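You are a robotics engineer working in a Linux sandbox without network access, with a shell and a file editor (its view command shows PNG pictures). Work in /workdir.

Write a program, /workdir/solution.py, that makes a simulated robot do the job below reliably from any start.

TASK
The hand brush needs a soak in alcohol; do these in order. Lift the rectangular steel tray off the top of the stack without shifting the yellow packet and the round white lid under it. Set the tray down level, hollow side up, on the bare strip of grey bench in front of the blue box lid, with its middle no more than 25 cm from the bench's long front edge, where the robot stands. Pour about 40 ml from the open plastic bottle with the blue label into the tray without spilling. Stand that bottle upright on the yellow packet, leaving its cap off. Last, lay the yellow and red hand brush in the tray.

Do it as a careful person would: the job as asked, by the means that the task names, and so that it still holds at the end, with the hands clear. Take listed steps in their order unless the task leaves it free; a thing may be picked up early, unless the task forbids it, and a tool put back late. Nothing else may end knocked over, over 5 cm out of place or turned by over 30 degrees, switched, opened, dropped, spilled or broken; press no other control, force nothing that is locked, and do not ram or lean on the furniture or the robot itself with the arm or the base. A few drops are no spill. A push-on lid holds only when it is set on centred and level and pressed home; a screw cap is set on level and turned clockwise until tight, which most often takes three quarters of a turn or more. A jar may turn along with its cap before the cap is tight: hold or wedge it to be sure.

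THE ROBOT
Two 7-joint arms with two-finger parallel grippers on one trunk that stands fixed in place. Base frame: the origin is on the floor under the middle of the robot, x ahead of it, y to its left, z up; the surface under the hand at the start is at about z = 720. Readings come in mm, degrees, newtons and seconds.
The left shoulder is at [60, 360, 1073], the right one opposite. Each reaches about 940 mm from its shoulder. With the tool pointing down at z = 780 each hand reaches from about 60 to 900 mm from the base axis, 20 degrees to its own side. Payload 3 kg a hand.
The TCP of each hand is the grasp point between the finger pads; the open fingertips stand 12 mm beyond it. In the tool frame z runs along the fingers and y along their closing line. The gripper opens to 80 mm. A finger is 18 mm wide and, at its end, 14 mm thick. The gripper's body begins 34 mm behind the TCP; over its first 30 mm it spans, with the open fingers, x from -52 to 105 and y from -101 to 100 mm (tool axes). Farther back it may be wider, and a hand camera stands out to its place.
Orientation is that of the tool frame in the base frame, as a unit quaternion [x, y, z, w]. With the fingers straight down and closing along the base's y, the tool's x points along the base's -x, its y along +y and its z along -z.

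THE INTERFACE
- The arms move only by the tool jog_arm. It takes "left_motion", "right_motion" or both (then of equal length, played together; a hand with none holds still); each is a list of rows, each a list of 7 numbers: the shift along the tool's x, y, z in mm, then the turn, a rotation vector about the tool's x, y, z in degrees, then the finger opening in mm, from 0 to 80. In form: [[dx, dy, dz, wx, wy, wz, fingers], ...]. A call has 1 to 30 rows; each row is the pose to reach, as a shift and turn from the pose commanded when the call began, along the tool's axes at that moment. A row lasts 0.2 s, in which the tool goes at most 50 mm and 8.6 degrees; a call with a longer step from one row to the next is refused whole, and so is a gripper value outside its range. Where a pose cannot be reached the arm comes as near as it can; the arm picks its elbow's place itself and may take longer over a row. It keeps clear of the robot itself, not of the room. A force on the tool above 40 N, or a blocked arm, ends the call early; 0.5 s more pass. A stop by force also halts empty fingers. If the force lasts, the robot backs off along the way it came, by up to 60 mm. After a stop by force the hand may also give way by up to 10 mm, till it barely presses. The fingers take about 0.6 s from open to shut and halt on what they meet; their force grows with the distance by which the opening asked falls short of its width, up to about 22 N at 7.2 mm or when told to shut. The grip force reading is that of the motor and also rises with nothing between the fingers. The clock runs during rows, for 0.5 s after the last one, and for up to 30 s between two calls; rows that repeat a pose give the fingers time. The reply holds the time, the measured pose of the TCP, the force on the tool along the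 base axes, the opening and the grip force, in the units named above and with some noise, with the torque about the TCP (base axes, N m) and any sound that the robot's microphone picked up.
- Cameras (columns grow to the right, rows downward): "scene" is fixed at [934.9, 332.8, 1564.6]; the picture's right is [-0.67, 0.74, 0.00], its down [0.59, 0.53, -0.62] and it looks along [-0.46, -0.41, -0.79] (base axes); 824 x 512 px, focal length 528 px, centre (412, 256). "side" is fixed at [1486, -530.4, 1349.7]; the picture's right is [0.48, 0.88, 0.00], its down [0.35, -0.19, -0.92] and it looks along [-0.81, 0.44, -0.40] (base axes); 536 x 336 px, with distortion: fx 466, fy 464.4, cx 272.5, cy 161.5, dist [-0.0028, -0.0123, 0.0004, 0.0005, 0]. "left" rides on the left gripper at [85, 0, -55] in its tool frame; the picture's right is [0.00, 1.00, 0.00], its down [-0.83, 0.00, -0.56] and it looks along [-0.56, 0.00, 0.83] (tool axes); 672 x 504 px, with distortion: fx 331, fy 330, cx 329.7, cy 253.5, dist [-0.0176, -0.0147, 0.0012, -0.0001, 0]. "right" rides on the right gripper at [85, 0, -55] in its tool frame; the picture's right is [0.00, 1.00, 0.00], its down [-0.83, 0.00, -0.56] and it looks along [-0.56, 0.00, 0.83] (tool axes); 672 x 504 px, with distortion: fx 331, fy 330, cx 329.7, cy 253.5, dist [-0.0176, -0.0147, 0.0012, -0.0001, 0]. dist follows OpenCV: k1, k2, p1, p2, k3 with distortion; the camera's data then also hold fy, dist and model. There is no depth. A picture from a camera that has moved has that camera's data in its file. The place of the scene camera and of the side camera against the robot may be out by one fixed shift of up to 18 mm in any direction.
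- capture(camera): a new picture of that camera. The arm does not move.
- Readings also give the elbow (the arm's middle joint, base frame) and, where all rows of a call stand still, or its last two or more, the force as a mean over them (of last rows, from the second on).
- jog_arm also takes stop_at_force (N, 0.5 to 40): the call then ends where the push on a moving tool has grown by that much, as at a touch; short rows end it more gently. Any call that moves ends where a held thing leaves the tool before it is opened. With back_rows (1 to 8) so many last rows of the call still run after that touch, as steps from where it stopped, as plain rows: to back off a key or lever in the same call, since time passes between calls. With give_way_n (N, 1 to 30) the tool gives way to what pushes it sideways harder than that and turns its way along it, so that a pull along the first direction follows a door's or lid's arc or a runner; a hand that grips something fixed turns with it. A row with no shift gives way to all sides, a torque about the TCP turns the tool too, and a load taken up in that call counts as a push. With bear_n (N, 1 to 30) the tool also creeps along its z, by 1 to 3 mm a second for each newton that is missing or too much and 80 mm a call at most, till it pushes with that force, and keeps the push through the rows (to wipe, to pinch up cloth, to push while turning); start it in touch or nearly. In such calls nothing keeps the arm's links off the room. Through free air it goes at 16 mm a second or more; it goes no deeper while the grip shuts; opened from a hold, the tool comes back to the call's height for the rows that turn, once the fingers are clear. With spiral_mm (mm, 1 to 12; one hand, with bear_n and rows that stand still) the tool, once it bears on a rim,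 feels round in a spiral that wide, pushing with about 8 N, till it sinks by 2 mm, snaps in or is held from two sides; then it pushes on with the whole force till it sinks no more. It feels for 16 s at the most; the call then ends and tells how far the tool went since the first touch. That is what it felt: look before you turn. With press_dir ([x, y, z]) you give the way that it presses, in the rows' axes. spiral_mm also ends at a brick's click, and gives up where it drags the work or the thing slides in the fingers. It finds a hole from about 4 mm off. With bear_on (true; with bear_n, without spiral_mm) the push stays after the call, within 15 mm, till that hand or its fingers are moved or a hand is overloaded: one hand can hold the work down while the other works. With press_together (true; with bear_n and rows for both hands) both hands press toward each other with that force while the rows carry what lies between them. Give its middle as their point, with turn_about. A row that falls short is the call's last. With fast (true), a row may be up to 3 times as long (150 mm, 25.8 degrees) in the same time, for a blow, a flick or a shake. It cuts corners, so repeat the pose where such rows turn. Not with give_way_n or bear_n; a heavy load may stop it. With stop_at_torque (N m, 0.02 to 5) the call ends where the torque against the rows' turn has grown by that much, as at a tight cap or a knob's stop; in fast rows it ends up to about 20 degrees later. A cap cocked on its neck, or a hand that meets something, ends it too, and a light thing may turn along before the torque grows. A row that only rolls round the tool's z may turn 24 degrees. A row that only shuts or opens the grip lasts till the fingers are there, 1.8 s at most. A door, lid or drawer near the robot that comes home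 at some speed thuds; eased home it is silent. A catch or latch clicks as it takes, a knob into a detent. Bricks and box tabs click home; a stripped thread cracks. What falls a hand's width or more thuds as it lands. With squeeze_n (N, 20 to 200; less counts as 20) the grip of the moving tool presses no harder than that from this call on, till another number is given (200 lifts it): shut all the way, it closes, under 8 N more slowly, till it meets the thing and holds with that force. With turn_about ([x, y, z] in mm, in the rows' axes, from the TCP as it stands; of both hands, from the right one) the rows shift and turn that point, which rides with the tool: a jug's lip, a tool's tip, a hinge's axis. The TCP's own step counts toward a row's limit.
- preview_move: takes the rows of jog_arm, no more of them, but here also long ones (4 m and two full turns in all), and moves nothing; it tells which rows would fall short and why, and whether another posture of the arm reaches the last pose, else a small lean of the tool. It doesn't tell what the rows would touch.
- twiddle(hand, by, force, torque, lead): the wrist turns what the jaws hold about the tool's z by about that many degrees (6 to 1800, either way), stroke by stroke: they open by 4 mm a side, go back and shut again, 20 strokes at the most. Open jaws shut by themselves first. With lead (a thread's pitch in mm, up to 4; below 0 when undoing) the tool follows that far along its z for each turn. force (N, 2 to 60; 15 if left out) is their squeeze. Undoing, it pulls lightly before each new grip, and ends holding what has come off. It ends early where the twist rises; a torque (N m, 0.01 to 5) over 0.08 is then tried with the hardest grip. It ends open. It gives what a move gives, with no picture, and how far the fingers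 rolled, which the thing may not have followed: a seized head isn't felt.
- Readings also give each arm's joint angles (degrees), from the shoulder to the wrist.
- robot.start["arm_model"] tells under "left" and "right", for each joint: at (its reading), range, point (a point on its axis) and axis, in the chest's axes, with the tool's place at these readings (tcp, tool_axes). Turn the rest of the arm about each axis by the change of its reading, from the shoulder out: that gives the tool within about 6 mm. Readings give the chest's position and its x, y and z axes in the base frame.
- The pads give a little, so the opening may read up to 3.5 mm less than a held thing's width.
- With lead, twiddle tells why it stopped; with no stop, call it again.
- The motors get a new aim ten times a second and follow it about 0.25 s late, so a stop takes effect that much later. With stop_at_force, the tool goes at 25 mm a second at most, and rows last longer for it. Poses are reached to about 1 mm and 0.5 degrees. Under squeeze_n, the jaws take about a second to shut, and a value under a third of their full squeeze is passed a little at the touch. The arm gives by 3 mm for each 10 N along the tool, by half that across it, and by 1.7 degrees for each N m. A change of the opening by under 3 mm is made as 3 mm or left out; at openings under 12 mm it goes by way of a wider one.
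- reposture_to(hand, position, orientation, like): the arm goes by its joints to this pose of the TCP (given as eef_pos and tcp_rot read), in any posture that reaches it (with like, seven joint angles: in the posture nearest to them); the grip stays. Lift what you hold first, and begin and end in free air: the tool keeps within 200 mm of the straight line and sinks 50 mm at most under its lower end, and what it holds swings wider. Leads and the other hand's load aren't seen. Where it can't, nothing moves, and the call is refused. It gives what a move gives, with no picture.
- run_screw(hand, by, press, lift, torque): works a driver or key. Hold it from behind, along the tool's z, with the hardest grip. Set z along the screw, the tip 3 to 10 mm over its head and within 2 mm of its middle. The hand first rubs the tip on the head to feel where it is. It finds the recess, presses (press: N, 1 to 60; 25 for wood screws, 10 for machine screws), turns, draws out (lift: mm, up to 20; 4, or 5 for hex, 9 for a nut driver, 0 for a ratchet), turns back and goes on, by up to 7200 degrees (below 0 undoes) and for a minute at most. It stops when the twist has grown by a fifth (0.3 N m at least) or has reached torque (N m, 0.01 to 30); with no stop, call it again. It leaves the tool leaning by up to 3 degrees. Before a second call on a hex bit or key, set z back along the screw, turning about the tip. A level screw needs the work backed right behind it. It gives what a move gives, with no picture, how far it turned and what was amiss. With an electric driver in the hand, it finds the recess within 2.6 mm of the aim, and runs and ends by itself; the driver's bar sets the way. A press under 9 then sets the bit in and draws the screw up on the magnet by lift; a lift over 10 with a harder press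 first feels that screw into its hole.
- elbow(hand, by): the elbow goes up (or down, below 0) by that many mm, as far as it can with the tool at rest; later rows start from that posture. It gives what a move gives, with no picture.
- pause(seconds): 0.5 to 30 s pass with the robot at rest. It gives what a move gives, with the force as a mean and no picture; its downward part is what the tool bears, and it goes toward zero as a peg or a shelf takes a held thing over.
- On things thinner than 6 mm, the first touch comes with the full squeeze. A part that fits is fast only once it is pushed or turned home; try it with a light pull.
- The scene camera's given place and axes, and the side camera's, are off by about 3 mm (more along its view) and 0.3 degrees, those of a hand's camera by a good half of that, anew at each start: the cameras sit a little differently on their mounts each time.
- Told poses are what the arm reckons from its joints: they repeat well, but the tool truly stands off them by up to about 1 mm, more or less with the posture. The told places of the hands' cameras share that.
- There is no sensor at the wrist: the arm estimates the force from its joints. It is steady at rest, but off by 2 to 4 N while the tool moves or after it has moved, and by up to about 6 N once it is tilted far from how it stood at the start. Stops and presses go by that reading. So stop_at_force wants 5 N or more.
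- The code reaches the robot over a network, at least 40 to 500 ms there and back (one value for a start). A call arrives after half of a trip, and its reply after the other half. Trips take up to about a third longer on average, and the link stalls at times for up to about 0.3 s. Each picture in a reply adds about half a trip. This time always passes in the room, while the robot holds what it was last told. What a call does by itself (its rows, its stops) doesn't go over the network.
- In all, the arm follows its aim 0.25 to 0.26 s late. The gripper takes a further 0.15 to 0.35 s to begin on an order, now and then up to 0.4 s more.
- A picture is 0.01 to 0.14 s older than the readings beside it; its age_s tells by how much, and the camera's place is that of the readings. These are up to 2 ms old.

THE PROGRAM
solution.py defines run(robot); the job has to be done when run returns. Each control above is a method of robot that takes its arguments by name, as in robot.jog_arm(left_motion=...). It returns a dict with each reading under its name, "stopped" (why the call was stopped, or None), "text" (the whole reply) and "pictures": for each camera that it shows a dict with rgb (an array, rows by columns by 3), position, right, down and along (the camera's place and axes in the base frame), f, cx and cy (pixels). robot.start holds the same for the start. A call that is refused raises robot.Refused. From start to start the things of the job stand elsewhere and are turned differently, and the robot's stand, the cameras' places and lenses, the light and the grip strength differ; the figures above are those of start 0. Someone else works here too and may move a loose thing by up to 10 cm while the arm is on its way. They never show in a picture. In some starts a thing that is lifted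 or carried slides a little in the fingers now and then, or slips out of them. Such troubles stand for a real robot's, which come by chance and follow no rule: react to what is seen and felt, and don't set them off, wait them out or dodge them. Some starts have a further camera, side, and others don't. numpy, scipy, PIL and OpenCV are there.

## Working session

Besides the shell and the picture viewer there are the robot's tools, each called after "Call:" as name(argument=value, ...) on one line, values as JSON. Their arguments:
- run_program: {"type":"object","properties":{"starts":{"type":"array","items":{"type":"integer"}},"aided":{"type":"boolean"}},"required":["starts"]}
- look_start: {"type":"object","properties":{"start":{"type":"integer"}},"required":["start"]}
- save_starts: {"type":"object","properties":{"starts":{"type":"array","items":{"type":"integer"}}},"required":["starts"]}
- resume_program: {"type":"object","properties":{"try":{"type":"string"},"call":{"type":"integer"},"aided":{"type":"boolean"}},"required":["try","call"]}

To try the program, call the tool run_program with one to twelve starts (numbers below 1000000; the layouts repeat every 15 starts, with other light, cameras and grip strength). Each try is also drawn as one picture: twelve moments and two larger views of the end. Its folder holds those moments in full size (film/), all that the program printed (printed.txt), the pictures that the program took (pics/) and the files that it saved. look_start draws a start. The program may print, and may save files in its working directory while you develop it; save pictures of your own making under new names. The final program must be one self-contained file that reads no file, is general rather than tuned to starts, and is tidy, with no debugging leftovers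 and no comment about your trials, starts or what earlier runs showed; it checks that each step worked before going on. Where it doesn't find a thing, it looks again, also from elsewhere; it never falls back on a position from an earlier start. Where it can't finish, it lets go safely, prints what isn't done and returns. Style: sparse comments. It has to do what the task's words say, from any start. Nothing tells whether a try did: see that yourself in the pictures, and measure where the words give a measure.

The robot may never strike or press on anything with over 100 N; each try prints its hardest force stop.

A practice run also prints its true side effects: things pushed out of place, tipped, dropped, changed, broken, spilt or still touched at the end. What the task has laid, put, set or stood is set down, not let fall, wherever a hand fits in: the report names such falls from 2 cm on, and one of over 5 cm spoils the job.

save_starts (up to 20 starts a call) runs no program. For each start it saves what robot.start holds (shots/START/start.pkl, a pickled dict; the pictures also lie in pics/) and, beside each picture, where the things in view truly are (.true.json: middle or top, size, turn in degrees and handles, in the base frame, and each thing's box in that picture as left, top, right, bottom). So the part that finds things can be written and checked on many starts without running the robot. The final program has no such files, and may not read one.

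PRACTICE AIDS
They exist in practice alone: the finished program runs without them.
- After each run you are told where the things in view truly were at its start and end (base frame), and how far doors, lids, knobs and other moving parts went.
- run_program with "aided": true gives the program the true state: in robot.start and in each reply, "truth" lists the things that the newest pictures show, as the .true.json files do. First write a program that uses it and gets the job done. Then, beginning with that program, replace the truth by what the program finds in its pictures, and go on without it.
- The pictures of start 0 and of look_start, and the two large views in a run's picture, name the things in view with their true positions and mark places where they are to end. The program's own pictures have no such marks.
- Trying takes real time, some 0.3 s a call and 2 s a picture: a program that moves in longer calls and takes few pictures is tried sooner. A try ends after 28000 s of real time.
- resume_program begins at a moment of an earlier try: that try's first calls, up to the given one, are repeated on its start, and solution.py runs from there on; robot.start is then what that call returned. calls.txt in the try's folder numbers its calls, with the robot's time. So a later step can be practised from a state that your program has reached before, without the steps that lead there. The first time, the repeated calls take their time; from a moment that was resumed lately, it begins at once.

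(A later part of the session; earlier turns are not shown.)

```bash
cd /workdir && cat build.sh && wc -l src/main.py src/debug.py && sed -n 1,330p src/main.py
```

```text
#!/bin/sh
cd /workdir
if [ "$1" = final ]; then cp src/main.py solution.py; else cat src/main.py src/debug.py $1 > solution.py; fi
python3 -m pyflakes src/main.py 2>/dev/null; python3 -c "import ast;ast.parse(open('solution.py').read())"
  994 src/main.py
   64 src/debug.py
 1058 total
"""Takes the tray off the stack, pours alcohol into it, stands the bottle on the packet and lays the brush in."""
import math

import cv2
import numpy as np
from scipy.ndimage import gaussian_filter1d, median_filter
from scipy.spatial.transform import Rotation as Rot

UP = np.array([0, 0, 1.0])
BENCH = 720.0
PACKET_TOP = BENCH + 42
RIM_HEIGHT = 17
BRUSH_GRIP_HEIGHT = 19
DOSE_ML = 40

# The bottle's outer radius over its height.
PROFILE = np.array([[0, 24], [3, 26.9], [105, 26.9], [122, 22], [132.3, 14], [150, 14]])
WALL = 1.25
ML_PER_MM = math.pi * (26.9 - WALL) ** 2 / 1000
LEVELS = np.arange(12, 110, 0.25)
LABEL_TOP = 88.8


class Failed(Exception):
    pass


class Dropped(Failed):
    pass


# ---------------------------------------------------------------- geometry

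def unit(v):
    return np.asarray(v, float) / np.linalg.norm(v)


def flat(degrees):
    return np.array([math.cos(math.radians(degrees)), math.sin(math.radians(degrees)), 0])


def bearing(v):
    return np.degrees(np.arctan2(v[..., 1], v[..., 0]))


def at_height(p, z):
    return np.array([p[0], p[1], z], float)


def apart(a, b):
    return math.hypot(a[0] - b[0], a[1] - b[1])


def wrapped(degrees, period=360):
    return (degrees + period / 2) % period - period / 2


def rot(axis, degrees):
    return Rot.from_rotvec(unit(axis) * degrees, degrees=True).as_matrix()


def tilt_of(R):
    return math.degrees(math.acos(min(1, R[2, 2])))


def grid(*axes):
    return np.stack(np.meshgrid(*axes), -1).reshape(-1, len(axes))


def downward(heading, swing=0):
    """Fingers down and swung toward the heading; the camera looks that way."""
    return rot(UP, heading) @ rot([0, 1, 0], -swing) @ np.diag([-1, 1, -1])


def sideways(heading, dip):
    """Fingers toward the heading, with the camera on top."""
    return downward(heading + 180, dip - 90)


def looking(eye, target):
    d = unit(np.subtract(target, eye))
    R = sideways(bearing(d), -math.degrees(math.asin(d[2])) - 34)
    return eye - R @ [85, 0, -55], R


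def hand_gap(p, R, opening, points):
    """Least distance from the points to the fingers and the gripper's body."""
    d = (points - p) @ R
    half = opening / 2 + 16
    boxes = ([-10, -half, -34], [10, half, 12]), ([-52, -101, -250], [105, 101, -34])
    return min(np.linalg.norm(np.maximum(np.maximum(lo - d, d - hi), 0), axis=1).min() for lo, hi in boxes)


# ---------------------------------------------------------------- pictures

def sample(image, uv):
    count = uv.size // 2
    rows = np.zeros((-(-count // 1024) * 1024, 2), np.float32)
    rows[:count] = uv.reshape(-1, 2)
    values = cv2.remap(image, rows.reshape(-1, 1024, 2), None, cv2.INTER_CUBIC)
    return values.reshape(len(rows), -1)[:count].reshape(uv.shape[:-1] + image.shape[2:])


class View:
    def __init__(self, picture):
        self.rgb = np.asarray(picture['rgb'], np.float32)
        self.axes = np.array([picture['right'], picture['down'], picture['along']], float)
        self.pos = np.array(picture['position'], float)
        self.focal = np.array([picture['f'], picture.get('fy', picture['f'])], float)
        self.centre = np.array([picture['cx'], picture['cy']], float)
        self.dist = picture.get('dist', [0] * 5)
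        self.grey = self.rgb.mean(2)
        smooth = cv2.GaussianBlur(np.log(self.grey + 25), (0, 0), 0.8)
        slopes = np.dstack([cv2.Sobel(smooth, cv2.CV_32F, 1, 0), cv2.Sobel(smooth, cv2.CV_32F, 0, 1)])
        # In units of the picture's grain.
        self.slopes = slopes / max(np.percentile(np.linalg.norm(slopes, axis=2), 35), 0.005)

    def project(self, points):
        q = (points - self.pos) @ self.axes.T
        x, y = (np.clip(q[..., i] / np.maximum(q[..., 2], 1e-3), -1.6, 1.6) for i in (0, 1))
        k1, k2, p1, p2, k3 = self.dist
        r2 = x * x + y * y
        gain = 1 + r2 * (k1 + r2 * (k2 + r2 * k3))
        u = x * gain + 2 * p1 * x * y + p2 * (r2 + 2 * x * x)
        v = y * gain + 2 * p2 * x * y + p1 * (r2 + 2 * y * y)
        return np.stack([u, v], -1) * self.focal + self.centre

    def coloured(self, names):
        rgb = cv2.GaussianBlur(self.rgb, (0, 0), 0.8) + 8
        neutral = np.median(rgb[np.ptp(rgb, axis=2) < 0.3 * rgb.max(2)], 0)
        r, g, b = np.moveaxis(rgb / neutral, 2, 0)
        masks = dict(red=(r > 1.75 * g) & (r > 1.4 * b) & (g < 1.35 * b) & (r > 0.4),
                     yellow=(g > 1.35 * b) & (r > 1.7 * b) & (r > g) & (r > 0.3),
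                     blue=(b > 1.6 * r) & (b > 1.15 * g) & (b > 0.3))
        return np.any([masks[name] for name in names], 0).astype(np.float32)

    def patches(self, names, centre, reach, step):
        """The largest patches of these colours, as points on the level of the centre."""
        span = np.arange(-reach, reach, step)
        spots = centre + grid(span, span, [0])
        mask = sample(self.coloured(names), self.project(spots)).reshape(len(span), -1) > 0.5
        _, labels, stats, _ = cv2.connectedComponentsWithStats(mask.astype(np.uint8))
        largest = 1 + np.argsort(-stats[1:, 4])[:10]
        return [spots[labels.ravel() == k] for k in largest if stats[k, 4] * step ** 2 > 200]


# ---------------------------------------------------------------- outlines
# Rows of point, tangent and the brighter side (1 right, -1 left, 0 either).

def line(a, b, count, bright=0):
    return np.c_[np.linspace(a, b, count), np.tile([*unit(np.subtract(b, a)), bright], (count, 1))]


def arc(radius, z, degrees, bright=0):
    c, s = np.cos(np.radians(degrees)), np.sin(np.radians(degrees))
    return np.c_[radius * c, radius * s, np.full_like(c, z), -s, c, np.zeros_like(c), np.full_like(c, bright)]


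def placed(outline, p, R=np.eye(3)):
    return np.c_[outline[:, :3] @ R.T + p, outline[:, 3:6] @ R.T, outline[:, 6]]


def rim_outline(length, width, corner):
    a, b = length / 2 - corner, width / 2 - corner
    quarters = [np.vstack([line([x + corner, -y, 0], [x + corner, y, 0], int(y / 3), 1),
                           placed(arc(corner, 0, [22.5, 45, 67.5], 1), [x, y, 0])]) for x, y in ((a, b), (b, a)) * 2]
    return np.vstack([placed(quarter, 0, rot(UP, 90 * k)) for k, quarter in enumerate(quarters)])


RIM = rim_outline(126.4, 86.5, 12.5)
OPEN_PADS = np.vstack([line(np.multiply(a, [1, s, 1]), np.multiply(b, [1, s, 1]), 7, -s) for s in (1, -1) for a, b in (
    ((9, 43, 9.6), (9, 47, 9.6)), ((9, 49, 7), (9, 49, -4)),
    ((7, 47.35, -6), (-7, 47.35, -6)), ((-9, 46, -4.9), (-9, 42, -4.9)))])


def bottle_outline(eye, lowest=8):
    """Mouth and silhouette of an upright bottle at the origin, as seen from the eye."""
    ring = np.arange(-66, 294, 12.0)
    parts = [arc(12.65, 150, ring, 1), arc(13.95, 150, ring[:12], -1), arc(13.95, 150, ring[12:])]
    z, r = PROFILE.T
    slope = np.diff(r) / np.diff(z)
    for i in range(1, len(slope)):
        below, above = np.degrees(np.arccos(np.clip(
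            (r[i] + slope[i - 1:i + 1] * (eye[2] - z[i])) / math.hypot(eye[0], eye[1]), -1, 1)))
        for side in (1, -1):
            parts.append(arc(r[i], z[i], side * np.arange(below + 3, above, 6.0)))
            if 0 < above < 180:
                ends = [r[k] * flat(side * above) + z[k] * UP for k in (i, i + 1)]
                parts.append(line(*ends, int(z[i + 1] - z[i]) // 3 + 2)[1:-1])
    outline = np.vstack(parts)
    return placed(outline[outline[:, 2] > lowest], 0, rot(UP, bearing(eye)))


def standing_bottle(foot, view, guess):
    return placed(bottle_outline(view.pos - guess), foot)


def tray_pose(x):
    return x[:3], Rot.from_euler('ZYX', x[3:], degrees=True).as_matrix()


# ---------------------------------------------------------------- fitting

def normals(view, outline):
    uv = view.project(outline[:, :3])
    t = view.project(outline[:, :3] + 0.1 * outline[:, 3:6]) - uv
    t /= np.linalg.norm(t, axis=1, keepdims=True) + 1e-9
    return uv, np.c_[-t[:, 1], t[:, 0]]


def edge_table(view, outline, reach, faint):
    """For each point and each quarter pixel across the outline: how clear an edge peaks there, from 0 to 1."""
    uv, n = normals(view, outline)
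    g = sample(view.slopes, uv[:, None] + np.arange(-4 * reach, 4 * reach + 1)[:, None] / 4 * n[:, None])
    across = g[..., 0] * n[:, :1] + g[..., 1] * n[:, 1:]
    along = np.abs(g[..., 0] * n[:, 1:] - g[..., 1] * n[:, :1])
    across = np.where(outline[:, 6:] == 0, np.abs(across), across * outline[:, 6:])
    peak = across >= cv2.dilate(across, np.ones((1, 9), np.uint8))
    return peak * np.maximum(across - 1.5 * along, 0) / (np.abs(across) + faint)


def support(view, outline, faint=4):
    return float(edge_table(view, outline, 2, faint)[:, 4:-4].max(1).mean())


def snap(views, model, x, spread, rounds=4, faint=4):
    """Fits x so that the outline model(x, view, guess) lies on edges; gives x and its support."""
    rng = np.random.default_rng(0)
    x = np.array(x, float)
    for k in range(rounds):
        sigma = np.array(spread) * 0.4 ** k
        outlines = [model(x, view, x) for view in views]
        blocks = []
        for view, outline in zip(views, outlines):
            uv, n = normals(view, outline)
            nudged = [view.project(model(x + d / 20, view, x)[:, :3]) for d in np.diag(sigma)]
            blocks.append(20 * ((nudged - uv) * n).sum(2).T)
        J = np.vstack(blocks)
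        reach = int(np.clip(3 * np.percentile(np.linalg.norm(J, axis=1), 90), 5, 120))
        table = np.vstack([edge_table(view, outline, reach, faint) for view, outline in zip(views, outlines)])
        table[:, [0, -1]] = 0
        mean, cov = np.zeros(len(x)), np.eye(len(x))
        for i in range(10):
            blur = 4 * max(0.6, 0.15 * np.sqrt(np.median((J @ cov * J).sum(1))))
            smooth = np.minimum(cv2.GaussianBlur(table, (0, 1), blur) * blur * 2.5, 1)
            tries = np.vstack([mean, rng.multivariate_normal(mean, cov, 400 if i else 3000)])
            columns = np.clip((tries @ J.T + reach) * 4 + 0.5, 0, 8 * reach).astype(int)
            best = tries[np.argsort(-smooth[np.arange(len(J)), columns].sum(1))[:25]]
            cov = 0.75 * np.cov(best.T, bias=True) + 0.2 * cov
            mean = best[0] if i < 6 else best.mean(0)
        x = x + mean * sigma
    return x, np.mean([support(view, model(x, view, x), faint) for view in views])


def scan(view, outline, spots, turns, slack):
    """Edge evidence for the outline at each spot and turn, blurred by slack millimetres."""
    g = (view.slopes @ [1, 1j]) ** 2
    g /= np.abs(g) + 25
    blur = slack * view.focal[0] / np.linalg.norm(spots.mean(0) - view.pos)
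    field = cv2.GaussianBlur(np.dstack([g.real, g.imag]).astype(np.float32), (0, 0), blur)

    def seen(points, part):
        xy = np.exp(1j * np.radians(turns[part, None])) * (points[:, :2] @ [1, 1j])
        return view.project(spots[part, None] + np.dstack([xy.real, xy.imag, np.broadcast_to(points[:, 2], xy.shape)]))

    scores = []
    for part in np.array_split(np.arange(len(spots)), len(spots) // 5000 + 1):
        uv = seen(outline[:, :3], part)
        direction = np.angle((seen(outline[:, :3] + outline[:, 3:6], part) - uv) @ [1, 1j])
        scores.append(-(sample(field, uv) @ [1, 1j] * np.exp(-2j * direction)).real.mean(1))
    return np.concatenate(scores)


def peaks(poses, score, count, distance):
    for _ in range(count):
        best = poses[score.argmax()]
        yield best
        score = np.where(np.linalg.norm(poses - best, axis=1) > distance, score, -np.inf)


# ---------------------------------------------------------------- finding things

def find_tray(views, near, reach, heights):
    """Middle and axes of the tray's rim."""
    span = np.arange(-reach, reach, 5.0)
    poses = grid(near[0] + span, near[1] + span, heights, np.arange(-180, 0, 10.0))
    score = sum(scan(view, RIM[::4], poses[:, :3], poses[:, 3], 2.2) for view in views)
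    fits = [snap(views, lambda x, view, guess: placed(RIM, *tray_pose(x)), [*pose, 0, 0],
                 [3, 3, 3, 3, lean, lean], faint=10)
            for pose in peaks(poses, score, 6, 15) for lean in ((0.5, 6) if len(heights) > 1 else (0.5,))]
    x, fit = max(fits, key=lambda f: f[1])
    return tray_pose(x) if fit > 0.47 else None


def find_bottle(views, near, reach):
    spots = grid(*(c + np.arange(-r, r, 3.0) for c, r in zip(near, reach)), [BENCH])
    score = sum(scan(view, bottle_outline(np.array([350, 0, view.pos[2] - BENCH]))[::3],
                     spots, bearing(view.pos - spots), 1.4) for view in views)
    fits = [snap(views, standing_bottle, spot, [3, 3, 0.5], rounds=3)[0] for spot in peaks(spots, score, 8, 12)]
    best_two = [np.sort([support(view, standing_bottle(foot, view, foot)) for view in views])[-2:] for foot in fits]
    k = np.mean(best_two, 1).argmax()
    return fits[k] if best_two[k].mean() > 0.24 and best_two[k][0] > 0.17 else None


def find_packet(view, near):
    for points in view.patches(['yellow'], at_height(near, PACKET_TOP - 15), 190, 1.5):
        middle, size, _ = cv2.minAreaRect(points[:, :2].astype(np.float32))
        if 70 < min(size) < 135 and 105 < max(size) < 160:
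            return at_height(middle, PACKET_TOP)
    return None


def find_brush(view, near, reach):
    """Middle of the red grip, on the level of near, and the direction of the head."""
    step = max(1.0, reach / 250)
    warm = view.patches(['red', 'yellow'], near, reach, step)
    for red in view.patches(['red'], near, reach, step):
        grip = red.mean(0)
        around, body = np.vstack(warm) - grip, red
        for _ in range(3):
            head = np.linalg.svd(body - body.mean(0), full_matrices=False)[2][0]
            strip = around[(np.abs(around @ np.cross(UP, head)) < 22) & (np.abs(around @ head) < 110)]
            head *= 1 if (strip @ head).sum() > 0 else -1
            body = strip[strip @ head > -60]
        if 450 < len(red) * step ** 2 < 2800 and np.ptp(body @ head) > 110 and len(body) > 1.6 * len(red):
            return grip, head
    return None


def find_front_edge(views, stack):
```

```bash
cd /workdir && sed -n 330,700p src/main.py
```

```text
def find_front_edge(views, stack):
    """The point of the bench's front edge beside the stack, and the direction across the bench."""
    edge = line([0, -300, 0], [0, 300, 0], 60)
    poses = grid(stack[0] - np.arange(85, 330, 2.0), [stack[1]], [BENCH], np.arange(-20, 20, 0.5))
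    score = np.mean([scan(view, edge, poses[:, :3], poses[:, 3], 2.0) for view in views], 0)
    nearest = poses[score > 0.85 * score.max(), 0].max()
    best = np.argmax(score * (poses[:, 0] > nearest - 12))
    return (poses[best, :3], flat(poses[best, 3])) if score[best] > 0.25 else None


# ---------------------------------------------------------------- the liquid

def level_signs(view, foot, axis=UP):
    """For each of LEVELS on the bottle's far wall: how clearly it gets darker below, and how much it glints."""
    turns = np.arange(-85, 86.0)
    wall = arc(26.9 - WALL, 0, bearing(foot - view.pos) + turns)[:, :3]
    uv = view.project(foot + wall + LEVELS[:, None, None] * axis / axis[2])
    t = np.gradient(uv, axis=1)
    n = np.dstack([-t[..., 1], t[..., 0]]) / (np.linalg.norm(t, axis=2, keepdims=True) + 1e-9)
    n *= np.sign((n * np.gradient(uv, axis=0)).sum(2, keepdims=True))
    darker = np.clip((sample(view.slopes, uv) * n).sum(2), -2, 3)
    rows, columns = np.mgrid[:len(LEVELS), :len(turns)].astype(np.float32)
    step = np.max([cv2.remap(darker, columns, rows + np.float32(slant * turns / 55), cv2.INTER_LINEAR)[:, 30:-30].mean(1)
                   for slant in range(-6, 7, 2)], 0)
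    step = (step - median_filter(step, 49)) * np.where(np.abs(LEVELS - LABEL_TOP) < 2.5, 0.4, 1)

    grey = cv2.GaussianBlur(view.grey, (0, 0), 0.6)
    ground = sample(cv2.morphologyEx(grey, cv2.MORPH_OPEN, np.ones((5, 5), np.uint8)), uv)
    bright = sample(grey, uv) - ground
    unprinted = cv2.erode(ground, np.ones((21, 9), np.uint8)) > 0.75 * np.median(ground)
    glint = gaussian_filter1d((np.clip((bright - 3 * np.median(bright) - 5) / 12, 0, 1) * unprinted).mean(1), 4)
    return np.array([step, np.tanh(np.roll(glint - median_filter(glint, 81), 3) / 0.05)])


def read_level(signs, lowest=26, highest=105):
    """The liquid's level, or None where no height stands out."""
    step, glint = np.mean(signs, 0)
    score = (step + 2 * glint) * ((LEVELS > lowest) & (LEVELS < highest))
    close = np.abs(LEVELS - LEVELS[score.argmax()])
    if score.max() < max(1.0, 1.3 * score[close > 5].max()):
        return None
    return LEVELS[np.argmax((gaussian_filter1d(step, 1.5) + 0.5 * glint) * (close <= 2))]


def tilt_leaving(level):
    """The tilt at which the bottle drains down to this level."""
    z = np.arange(1.5, 150, 0.25)
    r = np.interp(z, *PROFILE.T) - WALL
    tilts = np.arange(100, 60, -0.5)
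    depth = np.clip(((150 - z) / np.tan(np.radians(tilts[:, None])) - r[-1]) / r, -1, 1)
    ml = (r * r * (np.arcsin(depth) + depth * np.sqrt(1 - depth ** 2) + np.pi / 2)).sum(1) * 0.25e-3
    # The flow dies away while the liquid still stands a little above the lip.
    return np.interp(level - 4.3, z[0] + ml / ML_PER_MM, tilts)


# ---------------------------------------------------------------- the arms

class Chain:
    def __init__(self, start, hand):
        model = start['arm_model'][hand]
        chest, origin = np.array(start['chest axes']).T, np.array(start['chest position'])
        self.at = np.array(model['at'])
        self.low, self.high = np.array(model['range']).T
        self.points = np.array(model['point']) @ chest.T + origin
        self.axes = np.array([unit(chest @ axis) for axis in model['axis']])
        self.tcp = chest @ model['tcp'] + origin
        self.R = Rot.from_matrix(chest @ np.array(model['tool_axes']).T).as_matrix()

    def forward(self, q):
        R, shift, points, axes = np.eye(3), np.zeros(3), [], []
        turns = Rot.from_rotvec(self.axes * (q - self.at)[:, None], degrees=True).as_matrix()
        for point, axis, turn in zip(self.points, self.axes, turns):
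            points.append(R @ point + shift)
            axes.append(R @ axis)
            shift = shift + R @ (point - turn @ point)
            R = R @ turn
        return R @ self.tcp + shift, R @ self.R, np.array(points), np.array(axes)

    def solve(self, p, R, rest):
        """Joint angles near rest for this pose, and whether they reach it."""
        q = np.array(rest, float)
        middle, half = (self.low + self.high) / 2, (self.high - self.low) / 2
        for k in range(60):
            tcp, frame, points, axes = self.forward(q)
            error = np.r_[(p - tcp) / 300, Rot.from_matrix(R @ frame.T).as_rotvec()]
            J = np.vstack([np.cross(axes, tcp - points).T / 300, axes.T])
            inverse = J.T @ np.linalg.inv(J @ J.T + 1e-3 * np.eye(6))
            dq = inverse @ error
            if k < 50:
                dq += (np.eye(7) - inverse @ J) @ (0.2 * np.radians(rest - q) - 0.3 * ((q - middle) / half) ** 9)
            q = np.clip(q + np.degrees(dq) * 0.3 / max(0.3, np.abs(dq).max()), self.low, self.high)
        return q, np.abs(error).max() < 5e-3


class Arm:
    def __init__(self, robot, name, rest):
        self.robot, self.name, self.rest = robot, name, np.array(rest, float)
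        self.chain = Chain(robot.start, name)
        self.opening = 80
        self.held_width = 0
        self.camera_error = np.zeros(3)
        self.read(robot.start)

    def read(self, reply):
        self.p = np.array(reply[self.name + '_eef_pos'], float)
        self.R = Rot.from_quat(reply[self.name + '_tcp_rot']).as_matrix()
        self.width = reply[self.name + '_gripper_width']
        self.stopped = reply['stopped']
        if self.held_width and (self.width < 0.4 * self.held_width or 'left the tool' in str(self.stopped)):
            self.held_width = 0
            raise Dropped(f'a thing slipped out of the {self.name} hand')

    def look(self):
        view = View(self.robot.capture(camera=self.name)['pictures'][self.name])
        view.pos += self.camera_error @ view.axes
        view.tool = self.p, self.R
        return view

    def calibrate(self, views):
        """Corrects the camera's place by where the open finger pads show in its pictures."""
        def pads(error, view, guess):
            return placed(OPEN_PADS, view.tool[0] - error @ view.axes, view.tool[1])

        error, fit = snap(views, pads, [0, 0, 0], [2.5] * 3, faint=10)
        if fit > 0.4:
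            self.camera_error += error
            for view in views:
                view.pos += error @ view.axes

    def reaches(self, p, R):
        return self.chain.solve(p, R, self.rest)[1]

    def pause(self, seconds):
        self.read(self.robot.pause(seconds=seconds))

    def follow(self, poses, step=35, turn=7, **guard):
        """Goes through the poses; with a guard, tells whether a touch ended the way."""
        path = [(self.p, self.R)]
        for p, R in poses:
            p0, R0 = path[-1]
            d, w = p - p0, Rot.from_matrix(R0.T @ R).as_rotvec(degrees=True)
            n = math.ceil(max(np.linalg.norm(d) / step, np.linalg.norm(w) / turn, 1))
            path += [(p0 + d * k / n, R0 @ Rot.from_rotvec(w * k / n, degrees=True).as_matrix()) for k in range(1, n + 1)]
        for i in range(1, len(path), 30):
            p0, R0 = path[i - 1]
            rows = [[*(R0.T @ (p - p0)).tolist(), *Rot.from_matrix(R0.T @ R).as_rotvec(degrees=True).tolist(), self.opening]
                    for p, R in path[i:i + 30]]
            self.read(self.robot.jog_arm(**{self.name + '_motion': rows}, **guard))
            if self.stopped:
                break
        if not guard and np.linalg.norm(self.p - path[-1][0]) > 10:
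            raise Failed(f'the {self.name} arm fell short: {self.stopped or "out of reach"}')
        return bool(self.stopped)

    def move(self, p, R=None, **how):
        return self.follow([(np.asarray(p, float), self.R if R is None else R)], **how)

    def travel(self, p, R):
        """Goes through free air by the joints, into an easy posture."""
        q, _ = self.chain.solve(p, R, self.rest)
        self.read(self.robot.reposture_to(hand=self.name, position=np.asarray(p, float).tolist(),
                                          orientation=Rot.from_matrix(R).as_quat().tolist(), like=q.tolist()))

    def lower(self, p, R):
        """Lowers the held thing until it bears, which is expected with the hand at p."""
        for _ in range(2):
            touched = self.move(p - 9 * UP, R, step=1.5, stop_at_force=5)
            if self.p[2] < p[2] + 4:
                break
        return touched

    def set_fingers(self, opening):
        self.opening, self.held_width = opening, 0
        self.follow([(self.p, self.R)] * 3)

    def grasp(self, least, most):
        before = self.opening
        self.set_fingers(0)
        if least < self.width < most:
            self.held_width = self.width
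        else:
            self.set_fingers(before)
        return self.held_width > 0

    def withdraw(self, z):
        self.move(self.p - 40 * self.R[:, 2], step=10)
        self.move(at_height(self.p + [25, 0, 0], max(z, self.p[2])))
        self.opening = 80


class HeldBottle:
    """The bottle's pose in the hand, followed by the hand's camera since it may slide."""

    def __init__(self, arm, foot, heading):
        self.arm = arm
        self.mouth = arm.R.T @ (foot + 150 * UP - arm.p)
        self.axes = arm.R.T @ rot(UP, heading)
        self.slide = np.zeros(5)
        self.readings = []

    def in_hand(self, slide):
        axes = Rot.from_rotvec([0, *slide[3:]], degrees=True).as_matrix() @ self.axes
        return self.mouth + slide[:3] - 150 * axes[:, 2], axes

    def pose(self, slide=None):
        foot, axes = self.in_hand(self.slide if slide is None else slide)
        return self.arm.p + self.arm.R @ foot, self.arm.R @ axes

    def hand_for(self, foot, axes):
        foot_in_hand, axes_in_hand = self.in_hand(self.slide)
        R = axes @ axes_in_hand.T
        return foot - R @ foot_in_hand, R

    def outline(self, slide, view, guess):
        foot, axes = self.pose(guess)
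        return placed(bottle_outline(axes.T @ (view.pos - foot), 75), *self.pose(slide))

    def check(self):
        for spread in (1, 2, 3):
            view = self.arm.look()
            slide, fit = snap([view], self.outline, self.slide, spread * np.array([3, 1, 3, 4, 1]), rounds=4 + spread)
            if fit > 0.24:
                self.readings = [s for s in self.readings[-6:] if np.linalg.norm(s[:3] - slide[:3]) < 0.6] + [slide]
                self.slide = np.median(self.readings, 0)
                return view
        raise Failed('the bottle cannot be made out in the hand')

    def level_signs(self):
        view = self.check()
        foot, axes = self.pose()
        return level_signs(view, foot, axes[:, 2])


# ---------------------------------------------------------------- the job

LEFT_LOOKOUTS = [([400, 60, 1040], downward(0, -12)), ([420, 20, 1000], downward(-90, 12)),
                 ([500, -40, 1070], downward(-45)), ([480, 200, 1070], downward(-10, 5))]
RIGHT_LOOKOUTS = [looking(np.array(eye), target) for eye, target in (
    ([400, -620, 1100], [400, -260, 740]), ([520, -480, 1080], [390, -200, 740]),
    ([330, -700, 1120], [480, -400, 740]), ([420, -430, 1130], [460, -60, 740]))]
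LEFT_PARK = [480, 490, 1020], downward(-90)
RIGHT_PARK = [420, -380, 1000], sideways(100, 15)
POUR_HEADING = 128
CARRY_HEIGHT = PACKET_TOP + 24


class Job:
    def __init__(self, robot):
        self.robot = robot
        self.left = Arm(robot, 'left', [15, 10, 10, 140, 0, 40, 0])
        self.right = Arm(robot, 'right', [-15, 25, 0, 130, 50, 90, 10])
        self.stack = self.goal = self.along = self.edge = self.across = None
        self.tray = self.tray_axes = self.foot = self.bottle = None
        self.signs = []

    def survey(self):
        """Finds the stack, the bottle, the bench's edge and the blue lid, and picks the tray's place."""
        above, views = [], []
        for k, (left, right) in enumerate(zip(LEFT_LOOKOUTS, RIGHT_LOOKOUTS)):
            self.right.travel(*right)
            self.left.travel(*left)
            above.append(self.left.look())
            views += [above[-1], self.right.look()]
            if k == 0:
                continue
            if k == 1:
                self.left.calibrate(views[::2])
                self.right.calibrate(views[1::2])
            tray = find_tray(above[-2:], [430, 20], 230, [PACKET_TOP + RIM_HEIGHT])
            edge = tray and find_front_edge(views, tray[0])
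            self.foot = find_bottle(views[-4:], [450, -230], [260, 420])
            blue = [p for view in views for p in view.patches(['blue'], np.array([700, 100, BENCH]), 500, 5)[:1]]
            lid = max(blue, key=len, default=[])
            if edge and self.foot is not None and len(lid) > 800:
                self.stack = self.tray = tray[0]
                self.edge, self.across = edge
                self.along = np.cross(UP, self.across)
                first, last = np.percentile((lid - self.edge) @ self.along, [1, 99])
                sideways_mm = np.clip((self.stack - self.edge) @ self.along + 215, first + 70, last - 70)
                self.goal = self.edge + 165 * self.across + sideways_mm * self.along + RIM_HEIGHT * UP
                return
        raise Failed('the tray, the bottle, the bench edge and the blue lid were not all found')

    def locate_bottle(self):
        near = [looking(self.foot + offset, self.foot + 50 * UP)
                for offset in ([0, -320, 390], [130, -270, 370], [-90, -290, 400])]
        views = []
        for lookouts, middle, reach in ((near, self.foot[:2], [150, 150]), (RIGHT_LOOKOUTS, [450, -230], [260, 420])):
            for pose in lookouts:
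                if self.right.reaches(*pose):
                    self.right.travel(*pose)
                    views.append(self.right.look())
                    foot = find_bottle(views[-3:], middle, reach) if len(views) > 1 else None
                    if foot is not None:
                        self.foot = foot
                        return
        raise Failed('no standing bottle was found')

    def locate_tray(self):
        heights = np.linspace(BENCH, PACKET_TOP, 3) + RIM_HEIGHT
        for offset, z, heading, reach in (([0, 0], 940, -90, 130), ([50, 30], 1000, -40, 180),
                                          ([30, 90], 1060, -90, 240), ([60, -60], 1060, 0, 240)):
            self.left.move(at_height(np.maximum(self.tray[:2] + offset, [370, -180]), z), downward(heading))
            view = self.left.look()
            found = find_tray([view], self.tray, reach, heights)
            if found:
                self.tray, self.tray_axes = found
                return view
        raise Failed('the tray was not found')

    def tray_grasp(self):
        """A pinch on the tray's wall that keeps clear of bottle and stack, and the hand's pose to set it down."""
        bottle = np.vstack([arc(27, z, np.arange(0, 360, 20))[:, :3] for z in range(10, 151, 20)]) + self.foot
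        stack = np.vstack([arc(r, z, np.arange(0, 360, 10))[:, :3] for r, z in ((78, 12), (65, 42), (35, 42))])
        stack += at_height(self.stack, BENCH)
        turn = wrapped(bearing(self.along) - bearing(self.tray_axes[:, 0]), 180)
        shift = rot(UP, bearing(self.tray_axes[:, 0]) + turn) @ self.tray_axes.T
        options = []
        for wall in (0, 90, 180, 270):
            out, half = flat(wall), 63.5 if wall % 180 == 0 else 43.5
            for heading in (wall - 90, wall + 90):
                p = self.tray + self.tray_axes @ (half * out + 2 * UP)
                R = self.tray_axes @ rot(np.cross(UP, out), 8) @ downward(heading)
                there = self.goal + shift @ (p - self.tray), shift @ R
                gap = min(hand_gap(p, R, 26, bottle) - 15, 4 * hand_gap(p, R, 26, stack), 15)
                wrist = max(abs(wrapped(bearing(-M[:, 0]) + 60)) for M in (R, there[1]))
                cost = 0.04 * wrist + 0.2 * half + (self.tray_axes @ out)[0] - gap
                options.append((cost, (p, R), there))
        for _, here, there in sorted(options, key=lambda option: option[0]):
            if self.left.reaches(*here) and self.left.reaches(*there):
                return here, there
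        raise Failed('the tray is out of reach')

    def carry_tray(self):
        arm = self.left
        (p, R), (goal, goal_R) = self.tray_grasp()
        arm.opening = 26
        arm.follow([(at_height(p, arm.p[2]), R), (p - 45 * R[:, 2], R)])
        seen = find_tray([arm.look()], self.tray, 60, [self.tray[2]])
        if not seen or apart(seen[0], self.tray) > 5:
            return False
        arm.move(p, R, step=10)
        if not arm.grasp(0.9, 6):
            return False
        z = PACKET_TOP + RIM_HEIGHT + 30
        held = arm.R.T @ (self.tray - arm.p)
        try:
            arm.move(at_height(p, z), R, step=6)
            arm.move(at_height(goal, z), goal_R, step=20, turn=4)
            arm.move(goal + 16 * UP, goal_R, step=10)
            arm.lower(goal, goal_R)
            return True
        except Dropped:
            return False
        finally:
            self.tray = arm.p + arm.R @ held

    def shift_tray(self):
        self.survey()
        set_down = False
        for _ in range(6):
            view = self.locate_tray()
            level = abs(self.tray[2] - self.goal[2]) < 7 and tilt_of(self.tray_axes) < 5
            if set_down and level and apart(self.tray, self.goal) < 30:
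                packet = find_packet(view, self.stack)
                self.stack = self.stack if packet is None else packet
                self.left.move(*LEFT_PARK)
                return
            if self.tray[2] > PACKET_TOP + 10 and tilt_of(self.tray_axes) < 5 and apart(self.tray, self.stack) > 40:
                self.stack = self.tray
            if snap([self.right.look()], standing_bottle, self.foot, [3, 3, 1])[1] < 0.2:
```

```bash
cd /workdir && sed -n 700,1100p src/main.py; cat src/debug.py
```

```text
            if snap([self.right.look()], standing_bottle, self.foot, [3, 3, 1])[1] < 0.2:
                self.locate_bottle()
                self.right.travel(*RIGHT_LOOKOUTS[0])
            set_down = self.carry_tray()
            self.left.set_fingers(24)
            self.left.withdraw(900)
        raise Failed('the tray did not come to lie level at its place')

    def approach_bottle(self, heading):
        """Closes in on the bottle, looking on the way; tells whether it ended between the fingers."""
        arm, R, views, way = self.right, sideways(heading, 15), [], []
        for back, z, step in ((153, 218, 35), (153, 118, 35), (113, 113, 20), (63, 93, 20), (3, 88, 10)):
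            way.append((at_height(self.foot, BENCH + z) - back * flat(heading), R))
            arm.move(*way[-1], step=step)
            views.append(arm.look())
            foot, _ = snap(views, standing_bottle, self.foot, [3, 3, 1])
            if support(views[-1], standing_bottle(foot, views[-1], foot)) < 0.24:
                break
            self.foot = foot
        else:
            if arm.grasp(47, 58):
                self.signs = [level_signs(view, self.foot) for view in views]
                return True
        arm.follow(way[::-1], step=20)
        return False

    def take_bottle(self):
        for _ in range(5):
            heading = np.interp((self.foot - self.edge) @ self.across, [10, 160, 240, 330], [112, 90, 72, 45])
            heading += bearing(self.across)
            if self.approach_bottle(heading):
                self.bottle = HeldBottle(self.right, self.foot, heading)
                self.bottle.check()
                self.right.move(self.right.p + 15 * UP, step=5)
                self.right.move(*self.bottle.hand_for(at_height(self.foot, CARRY_HEIGHT), rot(UP, heading)), step=12)
                return
            self.locate_bottle()
        raise Failed('the bottle could not be gripped')

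    def carry_bottle(self, foot, heading):
        self.right.move(*self.bottle.hand_for(foot, rot(UP, heading)), step=22, turn=4)

    def watch_tray(self):
        """Looks for the tray on the bench from the parked left hand; tells how far it has moved."""
        for offset in ([0, 0, 0], [70, -20, 30], [-50, -30, 40]):
            if any(offset):
                self.left.move(np.add(LEFT_PARK[0], offset), LEFT_PARK[1])
            found = find_tray([self.left.look()], self.tray, 130, [BENCH + RIM_HEIGHT])
            if found:
                moved = apart(found[0], self.tray)
                self.tray, self.tray_axes = found
                return moved
        raise Failed('the tray is not where it was set down')

    def pouring(self, tilt):
        """The hand's pose with the bottle at this tilt and its lip low over the tray."""
        ahead = flat(POUR_HEADING)
        axes = rot(UP, POUR_HEADING) @ rot([0, 1, 0], tilt)
        floor = 24 if apart(self.tray - 155 * ahead, self.stack) > 110 else 50
        t = math.radians(tilt)
        z = max(150 * math.cos(t) + 13 * math.sin(t) + floor, 42) + 0.7 * max(0, 60 - tilt)
        lip = at_height(self.tray, BENCH + z) - 5 * ahead
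        return self.bottle.hand_for(lip - axes @ [14, 0, 150], axes)

    def tilt_now(self):
        self.bottle.check()
        axis = self.bottle.pose()[1][:, 2]
        return math.degrees(math.atan2(axis @ flat(POUR_HEADING), axis[2]))

    def tip(self, start, end, pace):
        tilts = np.linspace(start, end, math.ceil(abs(end - start) / pace) + 1)
        self.right.follow([self.pouring(t) for t in tilts[1:]] + [self.pouring(end)], step=20, turn=4.5)

    def drain(self, goal):
        """Tips the bottle to the goal tilt, by what the camera shows, lets it run out and rights it."""
        tilt = self.tilt_now()
        for stage in (25, goal - 36):
            self.tip(tilt, stage, 4)
            tilt = self.tilt_now()
        if self.watch_tray() > 5:
            self.right.move(*self.pouring(tilt), step=12)
        drained = False
        for _ in range(25):
            short = goal - tilt
            if short < 0.15 and drained:
                break
            drained = short < 0.15
            if drained:
                self.right.pause(5)
            elif short > 14:
                self.tip(tilt, tilt + min(short - 12, 12), 2)
            else:
                self.tip(tilt, tilt + min(2, 0.85 * short + 0.05), 0.4)
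            tilt = self.tilt_now()
        self.tip(tilt, 0, 3.7)

    def settled_signs(self):
        self.bottle.check()
        self.right.move(*self.pouring(0), step=10, turn=2)
        self.right.pause(3)
        return [self.bottle.level_signs() for _ in range(2)]

    def pour(self):
        for _ in range(3):
            self.take_bottle()
            try:
                self.watch_tray()
                self.right.move(*self.pouring(0), step=22, turn=4)
                break
            except Dropped:
                self.lose_bottle()
        else:
            raise Failed('the bottle keeps slipping')
        for _ in range(4):
            self.signs += self.settled_signs()
            before = read_level(self.signs)
            if before is not None:
                break
        else:
            raise Failed('the level in the bottle cannot be read')
        wanted = before - DOSE_ML / ML_PER_MM
        goal = tilt_leaving(wanted)
        for _ in range(3):
            self.drain(goal)
            after = read_level(self.settled_signs(), wanted - 12, before + 3)
            if after is None or (after - wanted) * ML_PER_MM < 8:
                break
            goal += min(1.0, tilt_leaving(wanted) - tilt_leaving(after))
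        else:
            raise Failed('too little ran out of the bottle')
        print(f'Poured about {DOSE_ML if after is None else (before - after) * ML_PER_MM:.0f} ml.')

    def lose_bottle(self):
        arm = self.right
        self.foot, self.bottle = at_height(self.bottle.pose()[0], BENCH), None
        arm.set_fingers(80)
        arm.move(arm.p + 130 * UP)
        self.locate_bottle()

    def set_bottle_down(self, spot, heading):
        """Stands the bottle on the spot and backs off; gives the pictures taken on the way."""
        arm, upright = self.right, rot(UP, heading)
        self.bottle.check()
        arm.move(*self.bottle.hand_for(spot + 9 * UP, upright), step=8, turn=2)
        self.bottle.check()
        arm.lower(*self.bottle.hand_for(spot, upright))
        arm.set_fingers(80)
        self.bottle, p, views = None, arm.p, []
        for back, up in ((60, 5), (110, 25), (150, 30)):
            arm.move(p - back * flat(heading) + up * UP, step=15)
            views.append(arm.look())
        return views

    def stand_bottle(self):
        spot = at_height(self.stack, PACKET_TOP)
        for offset in ([0, 0, 0], [0, 0, 0], [60, -60, 20], [-40, -90, 30], [0, -120, 40]):
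            self.carry_bottle(spot + 26 * UP, 110)
            if any(offset):
                self.left.move(np.add(LEFT_PARK[0], offset), LEFT_PARK[1])
            packet = find_packet(self.left.look(), spot)
            if packet is not None and apart(packet, spot) < 12:
                break
            spot = spot if packet is None else packet
        else:
            raise Failed('the yellow packet was not found')
        views = self.set_bottle_down(spot, 110)
        foot, fit = snap(views, standing_bottle, spot, [4, 4, 1])
        self.right.move(*RIGHT_PARK)
        if fit < 0.22 or apart(foot, spot) > 15:
            raise Failed('the bottle is not seen upright on the packet')

    def locate_brush(self, near):
        """The brush's grip and head direction, and the view that shows them."""
        arm = self.left
        for lookout in (None, ([560, 180, 1060], downward(-10, 5)), ([480, 300, 1070], downward(-60)),
                        ([640, 60, 1040], downward(-30))):
            if lookout:
                arm.travel(*lookout)
                found = find_brush(arm.look(), np.array([650, 150, BENCH + BRUSH_GRIP_HEIGHT]), 450)
                near = found and found[0]
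            if near is None:
                continue
            poses = [(at_height(near + [dx, -15, 0], 925), downward(-10)) for dx in (-35, 20, -90, -140)]
            for pose in [pose for pose in poses if pose[0][0] > 370 and arm.reaches(*pose)][:1]:
                arm.travel(*pose)
                view = arm.look()
                found = find_brush(view, at_height(near, BENCH + BRUSH_GRIP_HEIGHT), 220)
                if found:
                    return *found, view
        raise Failed('the brush was not found')

    def brush_grasp(self, grip, head):
        """The hand's pose on the brush, leaning toward the shoulder, and the brush's way in the tray."""
        p = grip + 14 * head + 4 * UP
        away = np.cross(head, -UP) @ (p - self.left.chain.points[1])
        lengthwise = self.tray_axes[:, 0] * -np.sign(self.tray_axes[1, 0])
        for lean in ((15, 26) if abs(away) > 480 else (0, 15, 26)):
            for way in sorted((1, -1), key=lambda s: abs(wrapped(bearing(s * head) + 50))):
                R = rot(head, lean * np.sign(away)) @ downward(bearing(way * head), 7)
                if self.left.reaches(p, R):
                    return p, R, flat(bearing(way * lengthwise))
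        raise Failed('the brush is out of reach')

    def take_brush(self, grip, head, first):
        """Closes in on the brush and grips it; gives its grip's middle, its way and its way in the tray."""
        arm = self.left
        for back, opening in ((120, 80), (45, 46)):
            p, R, _ = self.brush_grasp(grip, head)
            arm.opening = opening
            arm.move(p - back * R[:, 2], R, step=25)
            view = arm.look()
            found = find_brush(view, grip, 160)
            if not found:
                return None
            rays = np.array([(point - v.pos) / (point - v.pos)[2] for point, v in ((grip, first), (found[0], view))])
            split = rays[0] - rays[1]
            rise = split @ (found[0] - grip) / (split @ split + 0.02)
            rise = np.clip(rise, BENCH + 12 - grip[2], 60) if abs(rise) > 5 else 0
            grip, before = found[0] + rise * rays[1], grip + rise * rays[0]
            if apart(grip, before) > 8 or found[1] @ head < 0.97:
                return None
            head = found[1]
        p, R, lengthwise = self.brush_grasp(grip, head)
        arm.move(p, R, step=6, stop_at_force=12)
        return (grip, head, lengthwise) if arm.grasp(8, 40) else None

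    def carry_brush(self, grip, head, lengthwise):
        arm = self.left
        turn = rot(UP, bearing(lengthwise) - bearing(head))
        goal = at_height(self.tray, BENCH + BRUSH_GRIP_HEIGHT + 5) - 54 * lengthwise + turn @ (arm.p - grip)
        R = turn @ arm.R
        arm.move(arm.p + 20 * UP, step=6)
        arm.move(arm.p - 80 * arm.R[:, 2], step=15)
        arm.move(at_height(goal, arm.p[2]), R, step=25)
        arm.move(goal + 14 * UP, R, step=15)
        arm.lower(goal, R)

    def brush_in_tray(self):
        self.left.move(at_height(self.tray + [0, 30, 0], 930), downward(-90))
        found = find_brush(self.left.look(), self.tray + 8 * UP, 160)
        if not found:
            return False
        grip, head = found
        middle, tip = (np.abs((grip + d * head - self.tray) @ self.tray_axes) for d in (30, 105))
        return max(middle[0] / 45, middle[1] / 25, tip[0] / 62, tip[1] / 32) < 1

    def lay_brush(self):
        arm, near = self.left, None
        self.watch_tray()
        for _ in range(6):
            grip, head, view = self.locate_brush(near)
            held, near = self.take_brush(grip, head, view), grip
            if held:
                try:
                    self.carry_brush(*held)
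                except Dropped:
                    held = None
                near = arm.p
                arm.set_fingers(44)
            arm.withdraw(900)
            if held and self.brush_in_tray():
                arm.move(*LEFT_PARK)
                return
        raise Failed('the brush did not come to lie in the tray')

    def let_go(self):
        """Sets down whatever is still held."""
        if self.right.held_width:
            foot, axes = self.bottle.pose()
            if tilt_of(axes) > 15:
                self.tip(tilt_of(axes), 0, 3.7)
            heading = bearing(self.bottle.pose()[1][:, 0])
            self.carry_bottle(at_height(self.foot, CARRY_HEIGHT), 90)
            self.set_bottle_down(at_height(self.foot, BENCH), 90)
        if self.left.held_width:
            self.left.move(at_height(self.left.p, BENCH + 14), step=3, stop_at_force=6)
            self.left.set_fingers(self.left.width + 18)
            self.left.withdraw(900)


def run(robot):
    job = Job(robot)
    steps = [('move the tray from the stack to the bench', job.shift_tray), ('pour the alcohol', job.pour),
             ('stand the bottle on the packet', job.stand_bottle), ('lay the brush in the tray', job.lay_brush)]
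    for k, (_, step) in enumerate(steps):
        try:
            step()
        except (Failed, robot.Refused) as reason:
            print(f'Stopped: {reason}. Not done: {"; ".join(name for name, _ in steps[k:])}.')
            try:
                job.let_go()
            except (Failed, robot.Refused) as trouble:
                print(f'Could not set everything down: {trouble}.')
            return
    print('All steps are done.')


import json as _json, os as _os, pickle as _pickle, sys as _sys
_log = open('dbg.txt', 'a')
def _say(*a):
    print(*a, file=_log, flush=True)
def _fmt(x):
    if isinstance(x, (tuple, list)): return '(' + ', '.join(_fmt(y) for y in x) + ')'
    if isinstance(x, np.ndarray):
        if x.shape == (3, 3): return 'R%s' % np.round(Rot.from_matrix(x).as_euler('ZYX', degrees=True), 1).tolist()
        return str(np.round(x, 2).tolist()) if x.size < 8 else 'arr'
    if isinstance(x, float): return '%.2f' % x
    return 'view' if isinstance(x, View) else str(x)
def _wrap(owner, name):
    f = getattr(owner, name) if not isinstance(owner, dict) else owner[name]
    def g(*a, **k):
        r = f(*a, **k)
        _say('  >', name, _fmt(r))
        return r
    owner.__setitem__(name, g) if isinstance(owner, dict) else setattr(owner, name, g)
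for _n in ('find_tray', 'find_bottle', 'find_packet', 'find_brush', 'find_front_edge', 'read_level', 'tilt_leaving'): _wrap(globals(), _n)
for _n in ('tray_grasp', 'carry_tray', 'approach_bottle', 'take_brush', 'brush_in_tray', 'tilt_now', 'watch_tray'): _wrap(Job, _n)
_snap = snap
def snap(*a, **k):
    r = _snap(*a, **k)
    who = _sys._getframe(1).f_code.co_name
    if who not in ('<listcomp>', 'find_tray', 'find_bottle'): _say('    snap', who, _fmt(r))
    else: _fits.append(round(float(r[1]), 2))
    return r
_fits = []
_read = Arm.read
def _read2(self, reply):
    n = self.name
    if _fits: _say('    fits', sorted(_fits)[::-1][:5]); _fits.clear()
    who = [f for f in (_sys._getframe(i).f_code.co_name for i in range(1, 5)) if f not in ('follow', 'move')][0]
    _say(f"{reply['time']:.0f} {n[0]} {who} {np.round(reply[n + '_eef_pos']).astype(int).tolist()} q={np.round(reply[n + '_joint angles']).astype(int).tolist()} w={reply[n + '_gripper_width']:.1f}", str(reply['stopped'] or '')[:90])
    _read(self, reply)
Arm.read = _read2
_look = Arm.look
_shots = []
def _look2(self):
    v = _look(self)
    who = [_sys._getframe(i).f_code.co_name for i in range(1, 4)]
    _shots.append(dict(who=who, hand=self.name, pos=v.pos.tolist(), p=self.p.tolist(), R=self.R.tolist()))
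    _json.dump(_shots, open('shots.json', 'w'))
    _say('    pic', len(_shots), self.name)
    return v
Arm.look = _look2
_ls = level_signs
_walls = []
def level_signs(view, foot, axis=UP):
    wall = arc(26.9 - WALL, 0, bearing(foot - view.pos) + np.arange(-85, 86.0))[:, :3]
    g = sample(view.grey, view.project(foot + wall + LEVELS[::-2, None, None] * axis / axis[2]))
    s = _ls(view, foot, axis)
    _walls.append((np.clip((g - np.median(g)) * 4 + 128, 0, 255).astype(np.uint8), s, _sys._getframe(2).f_code.co_name))
    _pickle.dump(_walls, open('walls.pkl', 'wb'))
    return s
_sbd = Job.set_bottle_down
def _sbd2(self, spot, heading):
    views = _sbd(self, spot, heading)
    foot, fit = _snap(views, standing_bottle, spot, [4, 4, 1])
    _say('FINAL LEVEL', end_level := read_level([level_signs(v, foot) for v in views]))
    return views
Job.set_bottle_down = _sbd2
```

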